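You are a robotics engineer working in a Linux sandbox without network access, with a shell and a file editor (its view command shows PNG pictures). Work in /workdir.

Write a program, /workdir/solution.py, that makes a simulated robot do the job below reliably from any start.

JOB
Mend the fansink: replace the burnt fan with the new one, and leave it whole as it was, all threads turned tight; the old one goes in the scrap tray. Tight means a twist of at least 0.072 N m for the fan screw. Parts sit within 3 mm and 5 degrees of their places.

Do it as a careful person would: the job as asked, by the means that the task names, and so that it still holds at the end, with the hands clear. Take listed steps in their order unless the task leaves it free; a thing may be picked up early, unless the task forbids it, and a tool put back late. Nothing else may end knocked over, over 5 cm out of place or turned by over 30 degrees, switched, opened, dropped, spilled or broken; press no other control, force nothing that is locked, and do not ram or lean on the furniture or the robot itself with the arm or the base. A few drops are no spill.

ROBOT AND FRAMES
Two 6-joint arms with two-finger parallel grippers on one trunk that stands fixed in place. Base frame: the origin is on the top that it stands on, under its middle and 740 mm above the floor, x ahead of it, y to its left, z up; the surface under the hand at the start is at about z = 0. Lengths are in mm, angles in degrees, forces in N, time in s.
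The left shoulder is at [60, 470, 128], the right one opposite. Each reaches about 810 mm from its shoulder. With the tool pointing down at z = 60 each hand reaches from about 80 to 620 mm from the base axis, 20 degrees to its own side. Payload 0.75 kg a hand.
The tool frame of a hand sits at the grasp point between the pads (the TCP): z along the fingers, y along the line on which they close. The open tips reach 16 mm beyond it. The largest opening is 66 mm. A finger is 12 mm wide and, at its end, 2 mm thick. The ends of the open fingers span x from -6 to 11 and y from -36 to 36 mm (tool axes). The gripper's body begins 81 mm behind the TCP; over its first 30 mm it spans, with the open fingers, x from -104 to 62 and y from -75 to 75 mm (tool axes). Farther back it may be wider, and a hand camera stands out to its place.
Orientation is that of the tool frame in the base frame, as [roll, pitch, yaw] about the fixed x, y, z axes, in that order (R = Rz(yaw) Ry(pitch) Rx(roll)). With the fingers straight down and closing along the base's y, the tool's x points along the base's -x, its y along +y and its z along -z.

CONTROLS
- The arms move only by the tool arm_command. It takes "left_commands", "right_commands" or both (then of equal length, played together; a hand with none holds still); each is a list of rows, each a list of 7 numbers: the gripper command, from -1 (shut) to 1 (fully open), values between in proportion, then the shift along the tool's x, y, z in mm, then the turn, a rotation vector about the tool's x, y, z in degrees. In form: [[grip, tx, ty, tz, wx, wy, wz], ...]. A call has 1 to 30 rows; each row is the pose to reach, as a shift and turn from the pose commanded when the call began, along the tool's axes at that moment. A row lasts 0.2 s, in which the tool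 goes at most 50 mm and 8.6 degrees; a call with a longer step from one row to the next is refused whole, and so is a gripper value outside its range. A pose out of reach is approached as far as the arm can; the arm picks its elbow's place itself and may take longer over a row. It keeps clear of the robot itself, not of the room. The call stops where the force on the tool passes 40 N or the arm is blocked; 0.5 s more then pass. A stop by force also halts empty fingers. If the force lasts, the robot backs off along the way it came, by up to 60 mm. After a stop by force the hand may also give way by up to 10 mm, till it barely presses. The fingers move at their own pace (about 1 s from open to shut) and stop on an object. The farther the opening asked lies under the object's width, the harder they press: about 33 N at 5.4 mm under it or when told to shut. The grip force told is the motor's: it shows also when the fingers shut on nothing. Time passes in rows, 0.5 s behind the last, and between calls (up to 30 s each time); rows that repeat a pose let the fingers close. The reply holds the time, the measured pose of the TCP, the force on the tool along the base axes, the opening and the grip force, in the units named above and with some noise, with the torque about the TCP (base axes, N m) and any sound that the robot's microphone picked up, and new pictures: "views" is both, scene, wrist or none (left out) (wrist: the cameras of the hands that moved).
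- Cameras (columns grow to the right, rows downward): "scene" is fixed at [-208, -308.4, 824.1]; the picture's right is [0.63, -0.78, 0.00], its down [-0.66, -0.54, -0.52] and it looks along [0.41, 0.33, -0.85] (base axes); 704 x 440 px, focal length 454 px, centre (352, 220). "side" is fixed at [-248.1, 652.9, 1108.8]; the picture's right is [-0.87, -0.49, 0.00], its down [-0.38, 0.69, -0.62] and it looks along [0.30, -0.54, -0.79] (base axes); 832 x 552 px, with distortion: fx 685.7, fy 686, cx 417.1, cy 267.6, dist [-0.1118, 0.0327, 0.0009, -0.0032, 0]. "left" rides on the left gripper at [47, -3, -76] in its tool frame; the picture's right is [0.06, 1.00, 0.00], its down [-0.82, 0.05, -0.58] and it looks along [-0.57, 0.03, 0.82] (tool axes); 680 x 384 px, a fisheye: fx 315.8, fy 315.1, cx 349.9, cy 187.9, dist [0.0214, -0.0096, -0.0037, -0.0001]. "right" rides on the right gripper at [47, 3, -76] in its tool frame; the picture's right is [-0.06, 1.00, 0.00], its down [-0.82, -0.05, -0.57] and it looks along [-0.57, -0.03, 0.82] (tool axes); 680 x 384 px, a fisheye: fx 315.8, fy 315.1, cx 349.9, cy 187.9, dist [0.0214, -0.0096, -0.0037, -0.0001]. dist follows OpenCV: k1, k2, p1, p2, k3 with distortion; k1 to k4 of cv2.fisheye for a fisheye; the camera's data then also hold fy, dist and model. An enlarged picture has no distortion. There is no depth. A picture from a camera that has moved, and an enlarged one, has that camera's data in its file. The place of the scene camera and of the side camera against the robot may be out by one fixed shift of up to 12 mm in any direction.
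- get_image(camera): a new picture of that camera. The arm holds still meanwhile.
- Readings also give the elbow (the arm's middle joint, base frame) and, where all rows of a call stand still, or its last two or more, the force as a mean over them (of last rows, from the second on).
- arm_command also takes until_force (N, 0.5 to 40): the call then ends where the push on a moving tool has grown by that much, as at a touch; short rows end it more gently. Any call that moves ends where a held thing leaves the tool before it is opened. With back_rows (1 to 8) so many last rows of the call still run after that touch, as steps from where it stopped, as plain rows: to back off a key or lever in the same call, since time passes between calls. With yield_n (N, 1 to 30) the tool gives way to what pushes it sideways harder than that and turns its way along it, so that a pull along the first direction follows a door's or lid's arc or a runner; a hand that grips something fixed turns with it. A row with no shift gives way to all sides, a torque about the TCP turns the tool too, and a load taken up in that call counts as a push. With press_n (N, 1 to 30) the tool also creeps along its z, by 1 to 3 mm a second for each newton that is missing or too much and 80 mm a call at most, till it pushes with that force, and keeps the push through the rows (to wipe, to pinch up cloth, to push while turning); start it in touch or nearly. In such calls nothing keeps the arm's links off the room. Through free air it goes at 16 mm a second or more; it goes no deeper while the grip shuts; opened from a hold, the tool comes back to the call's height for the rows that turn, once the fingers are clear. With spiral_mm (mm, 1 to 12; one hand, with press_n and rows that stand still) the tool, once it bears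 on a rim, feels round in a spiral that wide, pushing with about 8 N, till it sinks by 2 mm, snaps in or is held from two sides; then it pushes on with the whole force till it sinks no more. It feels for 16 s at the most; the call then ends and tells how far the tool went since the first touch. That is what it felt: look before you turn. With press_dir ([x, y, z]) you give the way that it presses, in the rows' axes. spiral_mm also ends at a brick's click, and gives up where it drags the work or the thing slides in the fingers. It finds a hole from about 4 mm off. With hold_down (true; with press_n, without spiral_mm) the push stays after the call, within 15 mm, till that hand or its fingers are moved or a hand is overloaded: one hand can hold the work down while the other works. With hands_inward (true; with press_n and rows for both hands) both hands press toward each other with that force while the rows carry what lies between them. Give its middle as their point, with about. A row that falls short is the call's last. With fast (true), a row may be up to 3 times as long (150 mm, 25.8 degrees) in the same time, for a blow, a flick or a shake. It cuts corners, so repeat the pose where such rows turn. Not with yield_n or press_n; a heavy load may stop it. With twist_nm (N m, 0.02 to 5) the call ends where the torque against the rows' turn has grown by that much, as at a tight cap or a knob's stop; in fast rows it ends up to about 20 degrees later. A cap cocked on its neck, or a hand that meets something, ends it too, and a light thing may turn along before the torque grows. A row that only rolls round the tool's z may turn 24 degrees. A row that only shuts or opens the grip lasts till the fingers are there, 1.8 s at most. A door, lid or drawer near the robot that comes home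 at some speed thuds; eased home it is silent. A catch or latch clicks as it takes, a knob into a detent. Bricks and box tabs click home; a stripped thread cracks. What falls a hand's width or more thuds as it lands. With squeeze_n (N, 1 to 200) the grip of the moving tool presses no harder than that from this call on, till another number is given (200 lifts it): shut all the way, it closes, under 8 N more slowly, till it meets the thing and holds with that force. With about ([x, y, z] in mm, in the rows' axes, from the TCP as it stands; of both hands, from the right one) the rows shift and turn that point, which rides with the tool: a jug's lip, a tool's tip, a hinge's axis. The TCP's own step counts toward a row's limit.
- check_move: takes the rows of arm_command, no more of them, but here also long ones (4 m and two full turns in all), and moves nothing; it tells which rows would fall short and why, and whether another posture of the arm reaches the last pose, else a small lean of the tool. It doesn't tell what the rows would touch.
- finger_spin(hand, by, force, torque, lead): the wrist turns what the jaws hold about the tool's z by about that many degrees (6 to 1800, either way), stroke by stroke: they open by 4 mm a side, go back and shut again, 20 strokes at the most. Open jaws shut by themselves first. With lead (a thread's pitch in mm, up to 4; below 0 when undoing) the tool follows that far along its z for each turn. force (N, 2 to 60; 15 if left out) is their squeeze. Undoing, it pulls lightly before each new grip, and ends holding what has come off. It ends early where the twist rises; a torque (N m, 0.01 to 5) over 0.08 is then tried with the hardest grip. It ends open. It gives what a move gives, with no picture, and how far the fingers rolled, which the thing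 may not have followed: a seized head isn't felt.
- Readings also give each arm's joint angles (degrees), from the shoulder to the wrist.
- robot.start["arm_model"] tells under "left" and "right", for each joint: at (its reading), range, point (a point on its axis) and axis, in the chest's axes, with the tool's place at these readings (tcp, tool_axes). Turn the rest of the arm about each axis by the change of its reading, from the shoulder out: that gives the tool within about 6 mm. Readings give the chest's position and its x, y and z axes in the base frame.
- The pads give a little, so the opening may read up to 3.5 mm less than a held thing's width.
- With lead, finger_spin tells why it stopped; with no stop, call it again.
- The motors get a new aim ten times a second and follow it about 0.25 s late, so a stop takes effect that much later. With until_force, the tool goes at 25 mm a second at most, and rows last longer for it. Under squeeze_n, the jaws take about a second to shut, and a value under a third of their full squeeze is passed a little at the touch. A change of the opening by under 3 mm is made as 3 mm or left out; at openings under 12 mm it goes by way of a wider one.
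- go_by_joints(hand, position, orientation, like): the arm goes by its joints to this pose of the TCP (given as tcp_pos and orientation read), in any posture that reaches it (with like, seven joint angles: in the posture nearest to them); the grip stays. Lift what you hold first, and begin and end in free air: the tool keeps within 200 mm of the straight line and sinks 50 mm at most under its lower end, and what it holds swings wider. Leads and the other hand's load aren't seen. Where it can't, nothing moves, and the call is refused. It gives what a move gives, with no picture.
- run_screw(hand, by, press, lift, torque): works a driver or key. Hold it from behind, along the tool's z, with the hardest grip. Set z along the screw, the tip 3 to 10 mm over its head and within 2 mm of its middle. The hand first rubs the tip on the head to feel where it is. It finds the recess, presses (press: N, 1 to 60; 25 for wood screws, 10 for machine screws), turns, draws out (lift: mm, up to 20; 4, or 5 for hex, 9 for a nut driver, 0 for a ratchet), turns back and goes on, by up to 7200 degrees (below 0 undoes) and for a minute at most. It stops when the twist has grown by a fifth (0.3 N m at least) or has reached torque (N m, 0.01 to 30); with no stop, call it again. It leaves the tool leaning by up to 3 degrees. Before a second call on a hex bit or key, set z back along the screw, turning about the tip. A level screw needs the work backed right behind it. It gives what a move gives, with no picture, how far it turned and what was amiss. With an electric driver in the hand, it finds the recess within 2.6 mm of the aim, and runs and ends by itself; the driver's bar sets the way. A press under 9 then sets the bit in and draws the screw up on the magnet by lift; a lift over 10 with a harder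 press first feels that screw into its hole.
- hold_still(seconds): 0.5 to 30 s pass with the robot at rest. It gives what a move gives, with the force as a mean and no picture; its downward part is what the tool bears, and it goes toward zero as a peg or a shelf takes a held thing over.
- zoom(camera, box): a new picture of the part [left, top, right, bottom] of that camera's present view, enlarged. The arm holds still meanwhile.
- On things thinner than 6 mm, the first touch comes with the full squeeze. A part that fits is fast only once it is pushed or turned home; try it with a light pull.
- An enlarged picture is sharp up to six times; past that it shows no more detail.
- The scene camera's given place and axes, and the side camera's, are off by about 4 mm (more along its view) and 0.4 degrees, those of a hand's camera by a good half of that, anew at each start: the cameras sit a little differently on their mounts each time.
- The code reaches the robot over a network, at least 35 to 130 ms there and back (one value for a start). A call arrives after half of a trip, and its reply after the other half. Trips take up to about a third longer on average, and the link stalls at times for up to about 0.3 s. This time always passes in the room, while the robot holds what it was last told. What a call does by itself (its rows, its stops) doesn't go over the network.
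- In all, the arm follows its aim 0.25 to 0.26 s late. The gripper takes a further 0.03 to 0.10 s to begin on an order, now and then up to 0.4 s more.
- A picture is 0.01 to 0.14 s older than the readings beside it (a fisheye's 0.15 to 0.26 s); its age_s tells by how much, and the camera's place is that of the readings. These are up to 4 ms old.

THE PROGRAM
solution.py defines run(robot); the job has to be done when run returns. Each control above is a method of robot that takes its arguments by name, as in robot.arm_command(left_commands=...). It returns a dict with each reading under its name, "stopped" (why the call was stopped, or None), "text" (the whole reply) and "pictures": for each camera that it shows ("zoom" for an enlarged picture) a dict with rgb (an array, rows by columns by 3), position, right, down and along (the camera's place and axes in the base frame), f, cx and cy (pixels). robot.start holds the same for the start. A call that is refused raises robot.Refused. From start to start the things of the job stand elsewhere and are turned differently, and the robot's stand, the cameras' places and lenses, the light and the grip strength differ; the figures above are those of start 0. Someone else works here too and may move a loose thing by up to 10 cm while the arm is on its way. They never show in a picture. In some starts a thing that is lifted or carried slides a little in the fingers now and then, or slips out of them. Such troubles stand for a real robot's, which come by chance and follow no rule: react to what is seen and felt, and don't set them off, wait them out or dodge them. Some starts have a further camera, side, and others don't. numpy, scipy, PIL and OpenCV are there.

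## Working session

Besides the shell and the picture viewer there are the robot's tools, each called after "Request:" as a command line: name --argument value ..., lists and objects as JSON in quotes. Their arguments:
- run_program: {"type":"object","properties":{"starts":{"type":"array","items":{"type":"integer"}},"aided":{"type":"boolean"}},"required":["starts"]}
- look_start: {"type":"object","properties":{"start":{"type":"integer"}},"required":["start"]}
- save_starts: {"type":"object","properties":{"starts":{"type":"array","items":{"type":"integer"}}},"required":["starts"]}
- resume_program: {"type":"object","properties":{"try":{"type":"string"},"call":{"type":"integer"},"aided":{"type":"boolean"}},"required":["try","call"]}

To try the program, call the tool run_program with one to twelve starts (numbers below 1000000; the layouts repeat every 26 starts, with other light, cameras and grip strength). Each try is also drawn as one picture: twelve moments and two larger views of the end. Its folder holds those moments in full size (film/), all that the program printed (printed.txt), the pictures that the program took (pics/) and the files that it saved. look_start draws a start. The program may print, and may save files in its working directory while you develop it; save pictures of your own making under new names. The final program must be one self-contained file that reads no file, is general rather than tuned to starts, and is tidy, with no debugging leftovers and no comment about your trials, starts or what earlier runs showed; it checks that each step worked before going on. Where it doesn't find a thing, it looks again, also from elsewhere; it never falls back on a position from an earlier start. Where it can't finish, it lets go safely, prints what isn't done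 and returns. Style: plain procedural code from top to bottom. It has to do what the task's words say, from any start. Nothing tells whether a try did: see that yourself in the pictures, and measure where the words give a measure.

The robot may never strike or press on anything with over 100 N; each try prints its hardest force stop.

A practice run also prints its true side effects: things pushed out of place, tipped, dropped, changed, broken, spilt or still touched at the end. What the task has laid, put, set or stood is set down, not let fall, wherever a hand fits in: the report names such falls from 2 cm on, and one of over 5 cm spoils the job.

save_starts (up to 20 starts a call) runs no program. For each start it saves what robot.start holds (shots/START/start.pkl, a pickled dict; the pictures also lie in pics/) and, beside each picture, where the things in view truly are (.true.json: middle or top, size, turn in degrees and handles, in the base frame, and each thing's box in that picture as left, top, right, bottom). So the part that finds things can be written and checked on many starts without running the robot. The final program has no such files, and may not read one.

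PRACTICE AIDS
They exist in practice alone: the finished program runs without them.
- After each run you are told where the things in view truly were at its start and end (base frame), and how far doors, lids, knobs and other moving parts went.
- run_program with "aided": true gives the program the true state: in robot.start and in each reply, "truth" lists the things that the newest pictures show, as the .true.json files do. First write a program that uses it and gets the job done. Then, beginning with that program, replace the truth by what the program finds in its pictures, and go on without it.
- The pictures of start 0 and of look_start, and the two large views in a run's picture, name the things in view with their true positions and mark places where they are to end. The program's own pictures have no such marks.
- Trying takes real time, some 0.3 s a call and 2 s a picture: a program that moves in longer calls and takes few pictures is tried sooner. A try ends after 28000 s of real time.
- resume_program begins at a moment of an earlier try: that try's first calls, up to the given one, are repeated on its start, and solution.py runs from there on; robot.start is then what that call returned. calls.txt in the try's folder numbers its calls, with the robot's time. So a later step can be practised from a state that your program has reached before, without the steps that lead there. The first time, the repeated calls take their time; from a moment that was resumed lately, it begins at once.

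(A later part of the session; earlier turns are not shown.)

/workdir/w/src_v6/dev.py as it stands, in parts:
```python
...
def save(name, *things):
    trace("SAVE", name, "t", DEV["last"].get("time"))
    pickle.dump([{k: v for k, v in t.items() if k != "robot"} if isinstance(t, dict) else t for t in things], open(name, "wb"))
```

View /workdir/runs/057_start99/film.png

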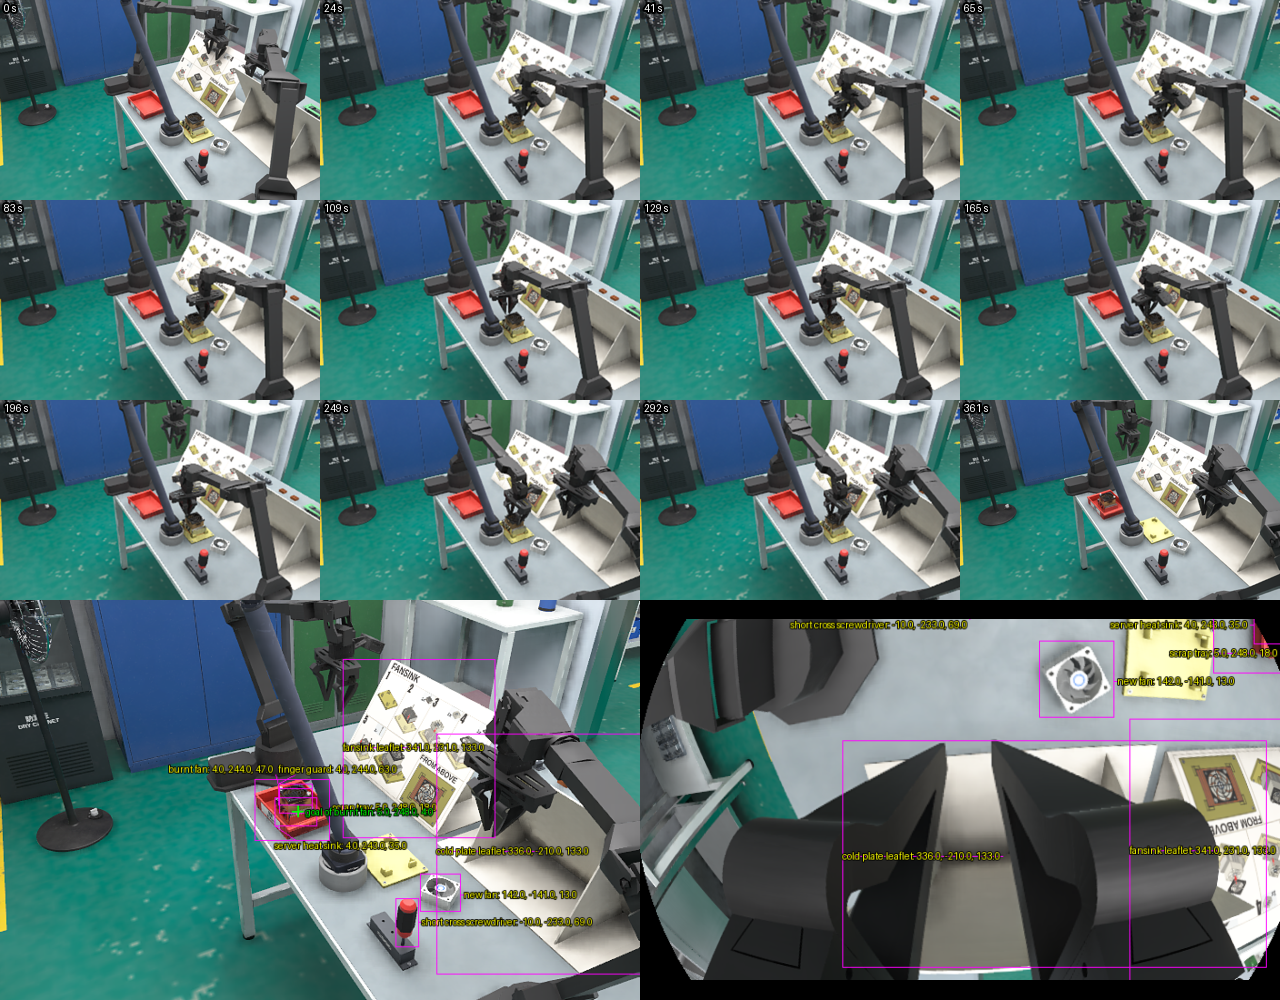

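```bash
cd /workdir; cat runs/057_start99/printed.txt; cut -c1-170 runs/057_start99/calls.txt | sed -n '150,268p'; ls runs/057_start99/pics
```

```text
Stopped: the guard was not found. Not done: put the burnt fan in the scrap tray, fit the new fan, put the guard back, run the screws in, tighten the screws and put the screwdriver back.
150 230.8 s hold_still
151 230.9 s zoom
152 235.4 s arm_command
153 236.5 s hold_still
154 236.6 s zoom
155 238.1 s arm_command
156 239.1 s arm_command
157 240.2 s hold_still
158 240.3 s zoom
159 241.2 s arm_command
160 242.0 s arm_command
161 242.8 s arm_command
162 243.6 s arm_command
163 244.5 s arm_command
164 245.3 s arm_command
165 246.1 s arm_command
166 246.9 s arm_command
167 247.7 s arm_command
168 249.1 s arm_command
169 250.2 s hold_still
170 250.3 s zoom
171 251.3 s arm_command
172 252.1 s arm_command
173 252.9 s arm_command
174 253.7 s arm_command
175 254.5 s arm_command
176 255.3 s arm_command
177 256.1 s arm_command
178 257.5 s arm_command
179 258.7 s arm_command
180 260.8 s arm_command
181 261.8 s arm_command
182 262.9 s hold_still
183 263.0 s zoom
184 266.5 s arm_command
185 267.6 s hold_still
186 267.7 s zoom
187 273.9 s arm_command
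188 275.0 s hold_still
189 275.1 s zoom
190 276.7 s arm_command
191 278.1 s arm_command
192 279.2 s hold_still
193 279.4 s zoom
194 280.3 s arm_command
195 281.1 s arm_command
196 281.9 s arm_command
197 282.7 s arm_command
198 283.6 s arm_command
199 284.4 s arm_command
200 285.2 s arm_command
201 286.0 s arm_command
202 286.8 s arm_command
203 287.6 s arm_command
204 288.4 s arm_command
205 289.2 s arm_command
206 291.2 s arm_command
207 292.3 s hold_still
208 292.4 s zoom
209 293.5 s arm_command
210 294.3 s arm_command
211 295.1 s arm_command
212 295.9 s arm_command
213 296.9 s arm_command
214 297.7 s arm_command
215 298.5 s arm_command
216 299.3 s arm_command
217 300.1 s arm_command
218 300.9 s arm_command
219 301.7 s arm_command
220 302.6 s arm_command
221 303.4 s arm_command
222 304.4 s arm_command
223 305.5 s hold_still
224 305.6 s zoom
225 309.0 s arm_command
226 310.1 s hold_still
227 310.2 s zoom
228 312.3 s arm_command
229 313.4 s hold_still
230 313.5 s zoom
231 314.6 s arm_command
232 315.4 s arm_command
233 316.2 s arm_command
234 317.0 s arm_command
235 317.8 s arm_command
236 318.6 s arm_command
237 319.4 s arm_command
238 320.2 s arm_command
239 321.1 s arm_command
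240 322.1 s arm_command
241 323.5 s arm_command
242 324.3 s arm_command
243 325.1 s arm_command
244 325.9 s arm_command
245 326.7 s arm_command
246 327.5 s arm_command
247 328.8 s arm_command
248 329.8 s arm_command
249 330.9 s hold_still
250 331.0 s zoom
251 333.7 s arm_command
252 334.8 s hold_still
253 334.9 s zoom
254 339.8 s arm_command
255 340.9 s hold_still
256 341.0 s zoom
257 343.6 s arm_command
258 344.6 s hold_still
259 344.8 s zoom
260 350.8 s arm_command
261 351.9 s hold_still
262 352.0 s zoom
263 353.7 s arm_command
264 355.3 s arm_command
265 357.0 s arm_command
266 358.2 s arm_command
267 359.9 s arm_command
268 360.7 s arm_command
000_left.json
000_left.png
000_right.json
000_right.png
000_scene.json
000_scene.png
000_side.json
000_side.png
006_zoom.json
006_zoom.png
009_zoom.json
009_zoom.png
013_zoom.json
013_zoom.png
016_zoom.json
016_zoom.png
021_zoom.json
021_zoom.png
028_zoom.json
028_zoom.png
033_zoom.json
033_zoom.png
078_zoom.json
078_zoom.png
081_zoom.json
081_zoom.png
087_zoom.json
087_zoom.png
100_zoom.json
100_zoom.png
114_zoom.json
114_zoom.png
169_zoom.json
169_zoom.png
171_zoom.json
171_zoom.png
178_zoom.json
178_zoom.png
181_zoom.json
181_zoom.png
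185_zoom.json
185_zoom.png
189_zoom.json
189_zoom.png
202_zoom.json
202_zoom.png
216_zoom.json
216_zoom.png
219_zoom.json
219_zoom.png
222_zoom.json
222_zoom.png
227_zoom.json
227_zoom.png
243_zoom.json
243_zoom.png
259_zoom.json
259_zoom.png
263_zoom.json
263_zoom.png
266_zoom.json
266_zoom.png
287_zoom.json
287_zoom.png
290_zoom.json
290_zoom.png
293_zoom.json
293_zoom.png
297_zoom.json
297_zoom.png
300_zoom.json
300_zoom.png
```

```bash
cd /workdir; cat mont.py; cat mk.sh; python3 - <<'E'
from PIL import Image, ImageDraw
import glob
for run,lo in (('057_start99',78),):
    fs=sorted(glob.glob(f'runs/{run}/pics/*_zoom.png'))
    fs=[f for f in fs if int(f.split('/')[-1][:3])>=lo][:20]
    W=400;H=230
    im=Image.new('RGB',(W*4,H*5))
    for k,f in enumerate(fs):
        a=Image.open(f); a.thumbnail((W,H)); ImageDraw.Draw(a).text((2,2),f.split('/')[-1][:3],fill='red')
        im.paste(a,((k%4)*W,(k//4)*H))
    im.save('w/a.png')
E
```

```text
import glob,cv2,sys,numpy as np
run=sys.argv[1]; n=int(sys.argv[2]); cols=int(sys.argv[3]) if len(sys.argv)>3 else 2; W=int(sys.argv[4]) if len(sys.argv)>4 else 640
fs=sorted(glob.glob(f'/workdir/runs/{run}*/pics/*zoom*.png'),key=lambda f:int(f.split('/')[-1].split('_')[0]))[-n:]
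ims=[cv2.imread(f) for f in fs]; ims=[cv2.resize(i,(W,int(i.shape[0]*W/i.shape[1]))) for i in ims]
H=max(i.shape[0] for i in ims); ims=[np.vstack([i,np.zeros((H-i.shape[0],W,3),np.uint8)]) for i in ims]
while len(ims)%cols: ims.append(0*ims[0])
cv2.imwrite('/workdir/w/a.png',np.vstack([np.hstack(ims[k:k+cols]) for k in range(0,len(ims),cols)])); print([f.split('/')[-1] for f in fs])
#!/bin/bash
cat src/[a-z]_*.py src/dev.py $1 > solution.py; python3 -c "import ast;ast.parse(open('solution.py').read())"
python3 - <<'PY'
import ast,builtins
src=open('/workdir/solution.py').read(); t=ast.parse(src)
defined={n.name for n in ast.walk(t) if isinstance(n,(ast.FunctionDef,ast.ClassDef,ast.ExceptHandler))}|{n.id for n in ast.walk(t) if isinstance(n,ast.Name) and isinstance(n.ctx,ast.Store)}|{a.arg for n in ast.walk(t) if isinstance(n,ast.arguments) for a in n.args+[x for x in (n.vararg,n.kwarg) if x]}|set(dir(builtins))|{'np','cv2','Rotation','pickle'}
used={n.id for n in ast.walk(t) if isinstance(n,ast.Name) and isinstance(n.ctx,ast.Load)}
print('undefined',used-defined,'unused',[n.name for n in t.body if isinstance(n,ast.FunctionDef) and n.name not in used])
PY
```

View /workdir/w/a.png

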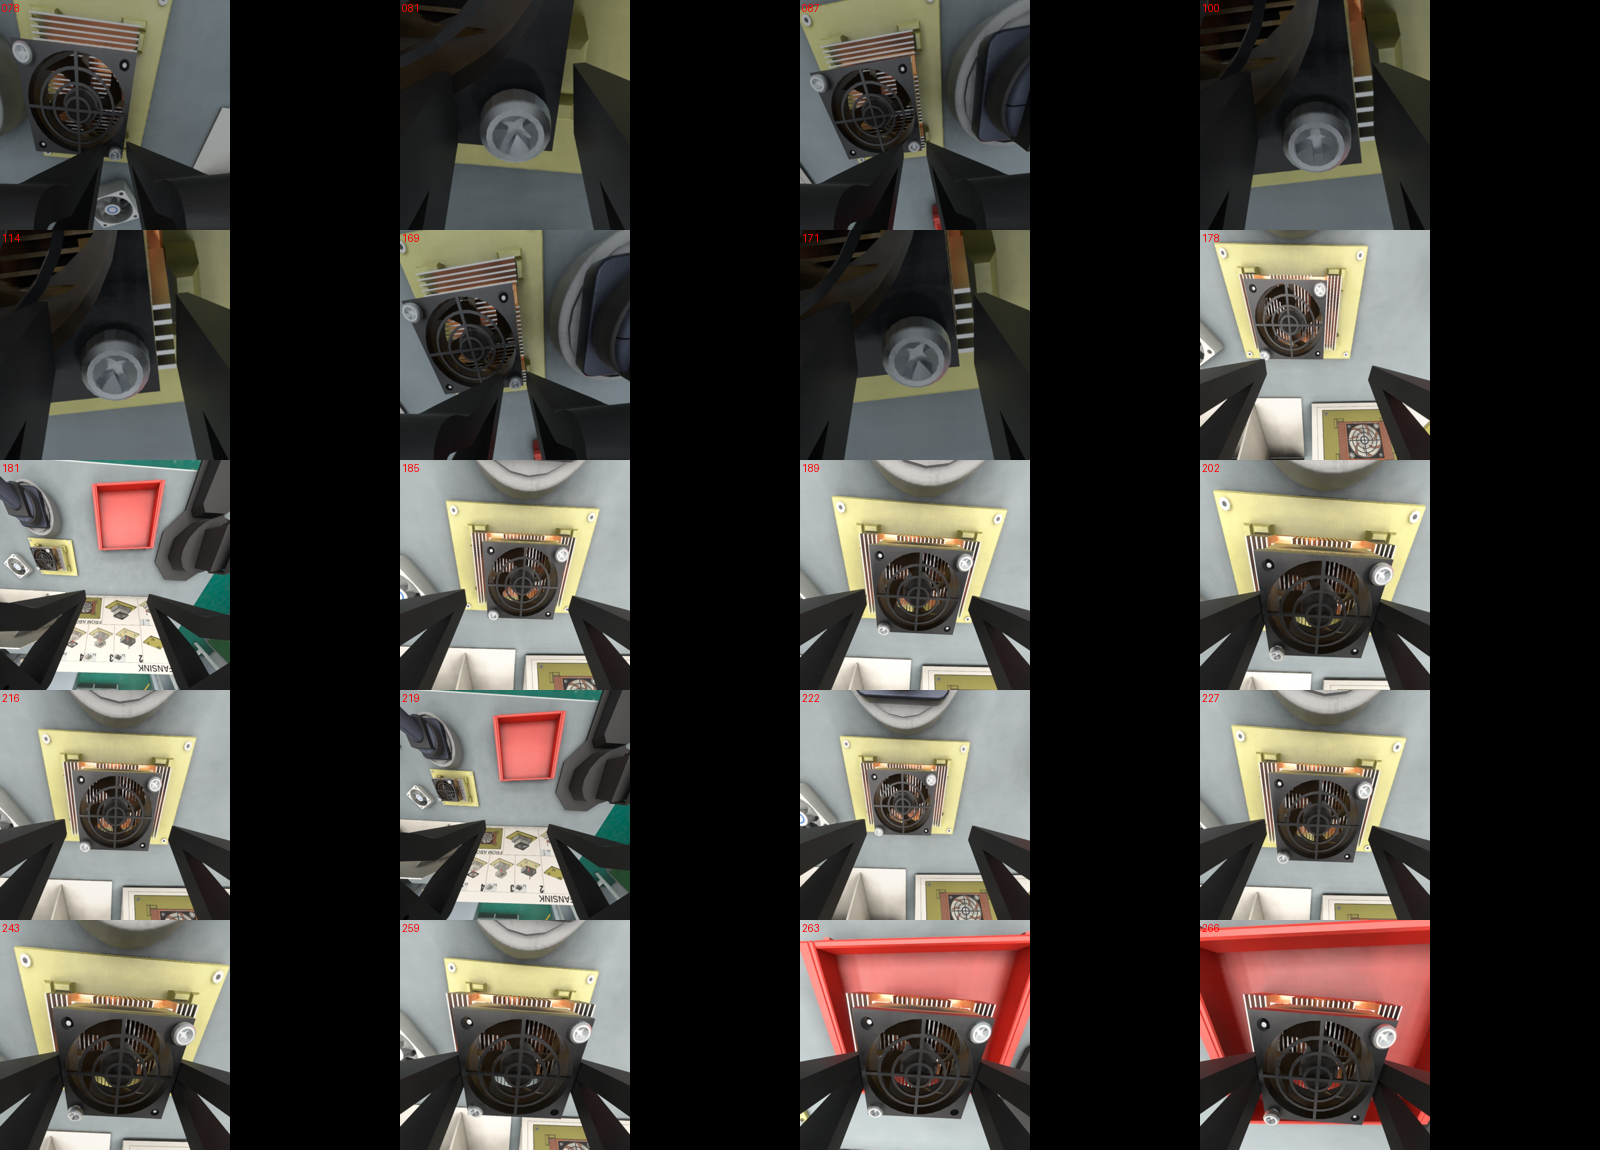

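```bash
cd /workdir; ./mk.sh
```

```text
undefined set() unused ['run']
```

Request:
run_program --starts '[95,98,99]' --aided true

```text
start 95: the program ran to its end; ended at 807 s after 673 calls; force stops 1, the hardest at 51 N; side effects: none; picture: runs/058_start95/film.png
truly, at the start (base frame, mm): server heat sink middle [110.0, 0.0, 39.0], turned -90.0 degrees; new fan middle [176.0, -150.0, 13.0], turned -115.0 degrees; finger guard middle [110.0, 0.0, 66.0], turned -90.0 degrees; fan screw middle [86.0, 24.0, 54.0], turned -90.0 degrees; fan screw middle [134.0, -25.0, 54.0], turned -90.0 degrees; burnt fan middle [110.0, 0.0, 51.0], turned -90.0 degrees; scrap tray top [2.0, 195.0, 4.0], turned -87.0 degrees; cold plate leaflet middle [335.0, -209.0, 133.0], turned 90.0 degrees; fansink leaflet middle [298.0, 317.0, 133.0], turned -96.0 degrees; copper base plate middle [580.0, -160.0, 9.0], turned 90.0 degrees; dust cap middle [535.0, 171.0, 10.0], turned 90.0 degrees; dust cap middle [535.0, 229.0, 10.0], turned 90.0 degrees; manifold block middle [580.0, -305.0, 8.0], turned 90.0 degrees; short cross screwdriver middle [-10.0, -233.0, 69.0], turned -90.0 degrees; hex driver middle [602.0, 340.0, 69.0], turned 90.0 degrees; hose fitting middle [615.0, 176.0, 23.0], turned 90.0 degrees
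truly, at the end (base frame, mm): server heat sink middle [110.0, 0.0, 39.0], turned -90.0 degrees; new fan middle [110.0, 0.0, 50.0], turned -90.0 degrees; finger guard middle [110.0, 0.0, 66.0], turned -90.0 degrees; fan screw middle [85.0, 24.0, 54.0], turned 120.0 degrees; fan screw middle [134.0, -25.0, 54.0], turned 120.0 degrees; burnt fan middle [0.0, 195.0, 17.0], turned -90.0 degrees; scrap tray top [2.0, 195.0, 4.0], turned -87.0 degrees; short cross screwdriver middle [-10.0, -230.0, 69.0], turned -90.0 degrees; fansink leaflet middle [298.0, 317.0, 133.0], turned -96.0 degrees; scrap tray middle [2.0, 195.0, 18.0], turned -87.0 degrees; cold plate leaflet middle [336.0, -207.0, 133.0], turned 90.0 degrees
The fansink is mended.

start 98: the program ran to its end; ended at 819 s after 645 calls; force stops 0; side effects: none; picture: runs/058_start98/film.png
truly, at the start (base frame, mm): server heat sink middle [110.0, 0.0, 39.0], turned -90.0 degrees; new fan middle [164.0, -176.0, 13.0], turned -175.0 degrees; finger guard middle [110.0, 0.0, 66.0], turned -90.0 degrees; fan screw middle [134.0, -25.0, 54.0], turned -90.0 degrees; burnt fan middle [110.0, 0.0, 51.0], turned -90.0 degrees; scrap tray top [108.0, 237.0, 4.0], turned -90.0 degrees; cold plate leaflet middle [336.0, -210.0, 133.0], turned 90.0 degrees; fansink leaflet middle [298.0, 331.0, 133.0], turned -89.0 degrees; copper base plate middle [580.0, -160.0, 9.0], turned 90.0 degrees; manifold block middle [580.0, -305.0, 8.0], turned 90.0 degrees; scrap tray middle [108.0, 237.0, 18.0], turned -90.0 degrees; dust cap middle [535.0, 171.0, 10.0], turned 90.0 degrees; dust cap middle [535.0, 229.0, 10.0], turned 90.0 degrees; fibre gasket middle [685.0, -160.0, 18.0], turned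 90.0 degrees; hex driver middle [602.0, 340.0, 69.0], turned 90.0 degrees; hose fitting middle [615.0, 176.0, 23.0], turned 90.0 degrees
truly, at the end (base frame, mm): server heat sink middle [110.0, 0.0, 39.0], turned -90.0 degrees; new fan middle [109.0, -1.0, 50.0], turned -90.0 degrees; finger guard middle [110.0, -1.0, 66.0], turned -90.0 degrees; fan screw middle [85.0, 24.0, 54.0], turned 110.0 degrees; fan screw middle [134.0, -25.0, 54.0], turned 118.0 degrees; burnt fan middle [107.0, 233.0, 17.0], turned -91.0 degrees; scrap tray top [108.0, 237.0, 4.0], turned -90.0 degrees; short cross screwdriver middle [-10.0, -230.0, 69.0], turned -90.0 degrees; fansink leaflet middle [298.0, 331.0, 133.0], turned -89.0 degrees; scrap tray middle [108.0, 237.0, 18.0], turned -90.0 degrees; cold plate leaflet middle [336.0, -210.0, 133.0], turned 90.0 degrees
The fansink is mended.

start 99: the program ran to its end; ended at 833 s after 681 calls; force stops 0; side effects: none; picture: runs/058_start99/film.png
truly, at the start (base frame, mm): server heat sink middle [110.0, 0.0, 39.0], turned -90.0 degrees; new fan middle [142.0, -141.0, 13.0], turned -59.0 degrees; finger guard middle [110.0, 0.0, 66.0], turned -90.0 degrees; burnt fan middle [110.0, 0.0, 51.0], turned -90.0 degrees; scrap tray top [5.0, 248.0, 4.0], turned -85.0 degrees; fansink leaflet middle [341.0, 231.0, 133.0], turned -89.0 degrees; cold plate leaflet middle [336.0, -210.0, 133.0], turned 90.0 degrees; hex driver middle [602.0, 340.0, 69.0], turned 90.0 degrees; copper base plate middle [580.0, -160.0, 9.0], turned 90.0 degrees; hose fitting middle [615.0, 224.0, 23.0], turned 90.0 degrees; manifold block middle [580.0, -305.0, 8.0], turned 90.0 degrees; fibre gasket middle [685.0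, -160.0, 18.0], turned 90.0 degrees; scrap tray middle [5.0, 248.0, 18.0], turned -85.0 degrees; short cross screwdriver middle [-10.0, -233.0, 69.0], turned -90.0 degrees; skived fin insert middle [695.0, -25.0, 7.0], turned 90.0 degrees; skived fin insert middle [695.0, 50.0, 7.0], turned 90.0 degrees
truly, at the end (base frame, mm): server heat sink middle [110.0, 0.0, 39.0], turned -90.0 degrees; new fan middle [110.0, -1.0, 50.0], turned -90.0 degrees; finger guard middle [110.0, 0.0, 66.0], turned -90.0 degrees; fan screw middle [85.0, 24.0, 54.0], turned 92.0 degrees; fan screw middle [134.0, -25.0, 54.0], turned 125.0 degrees; burnt fan middle [4.0, 243.0, 17.0], turned -90.0 degrees; scrap tray top [5.0, 248.0, 4.0], turned -85.0 degrees; short cross screwdriver middle [-10.0, -232.0, 69.0], turned -90.0 degrees; scrap tray middle [5.0, 248.0, 18.0], turned -85.0 degrees; fansink leaflet middle [341.0, 231.0, 133.0], turned -89.0 degrees; cold plate leaflet middle [336.0, -210.0, 133.0], turned 90.0 degrees
The fansink is mended.
```

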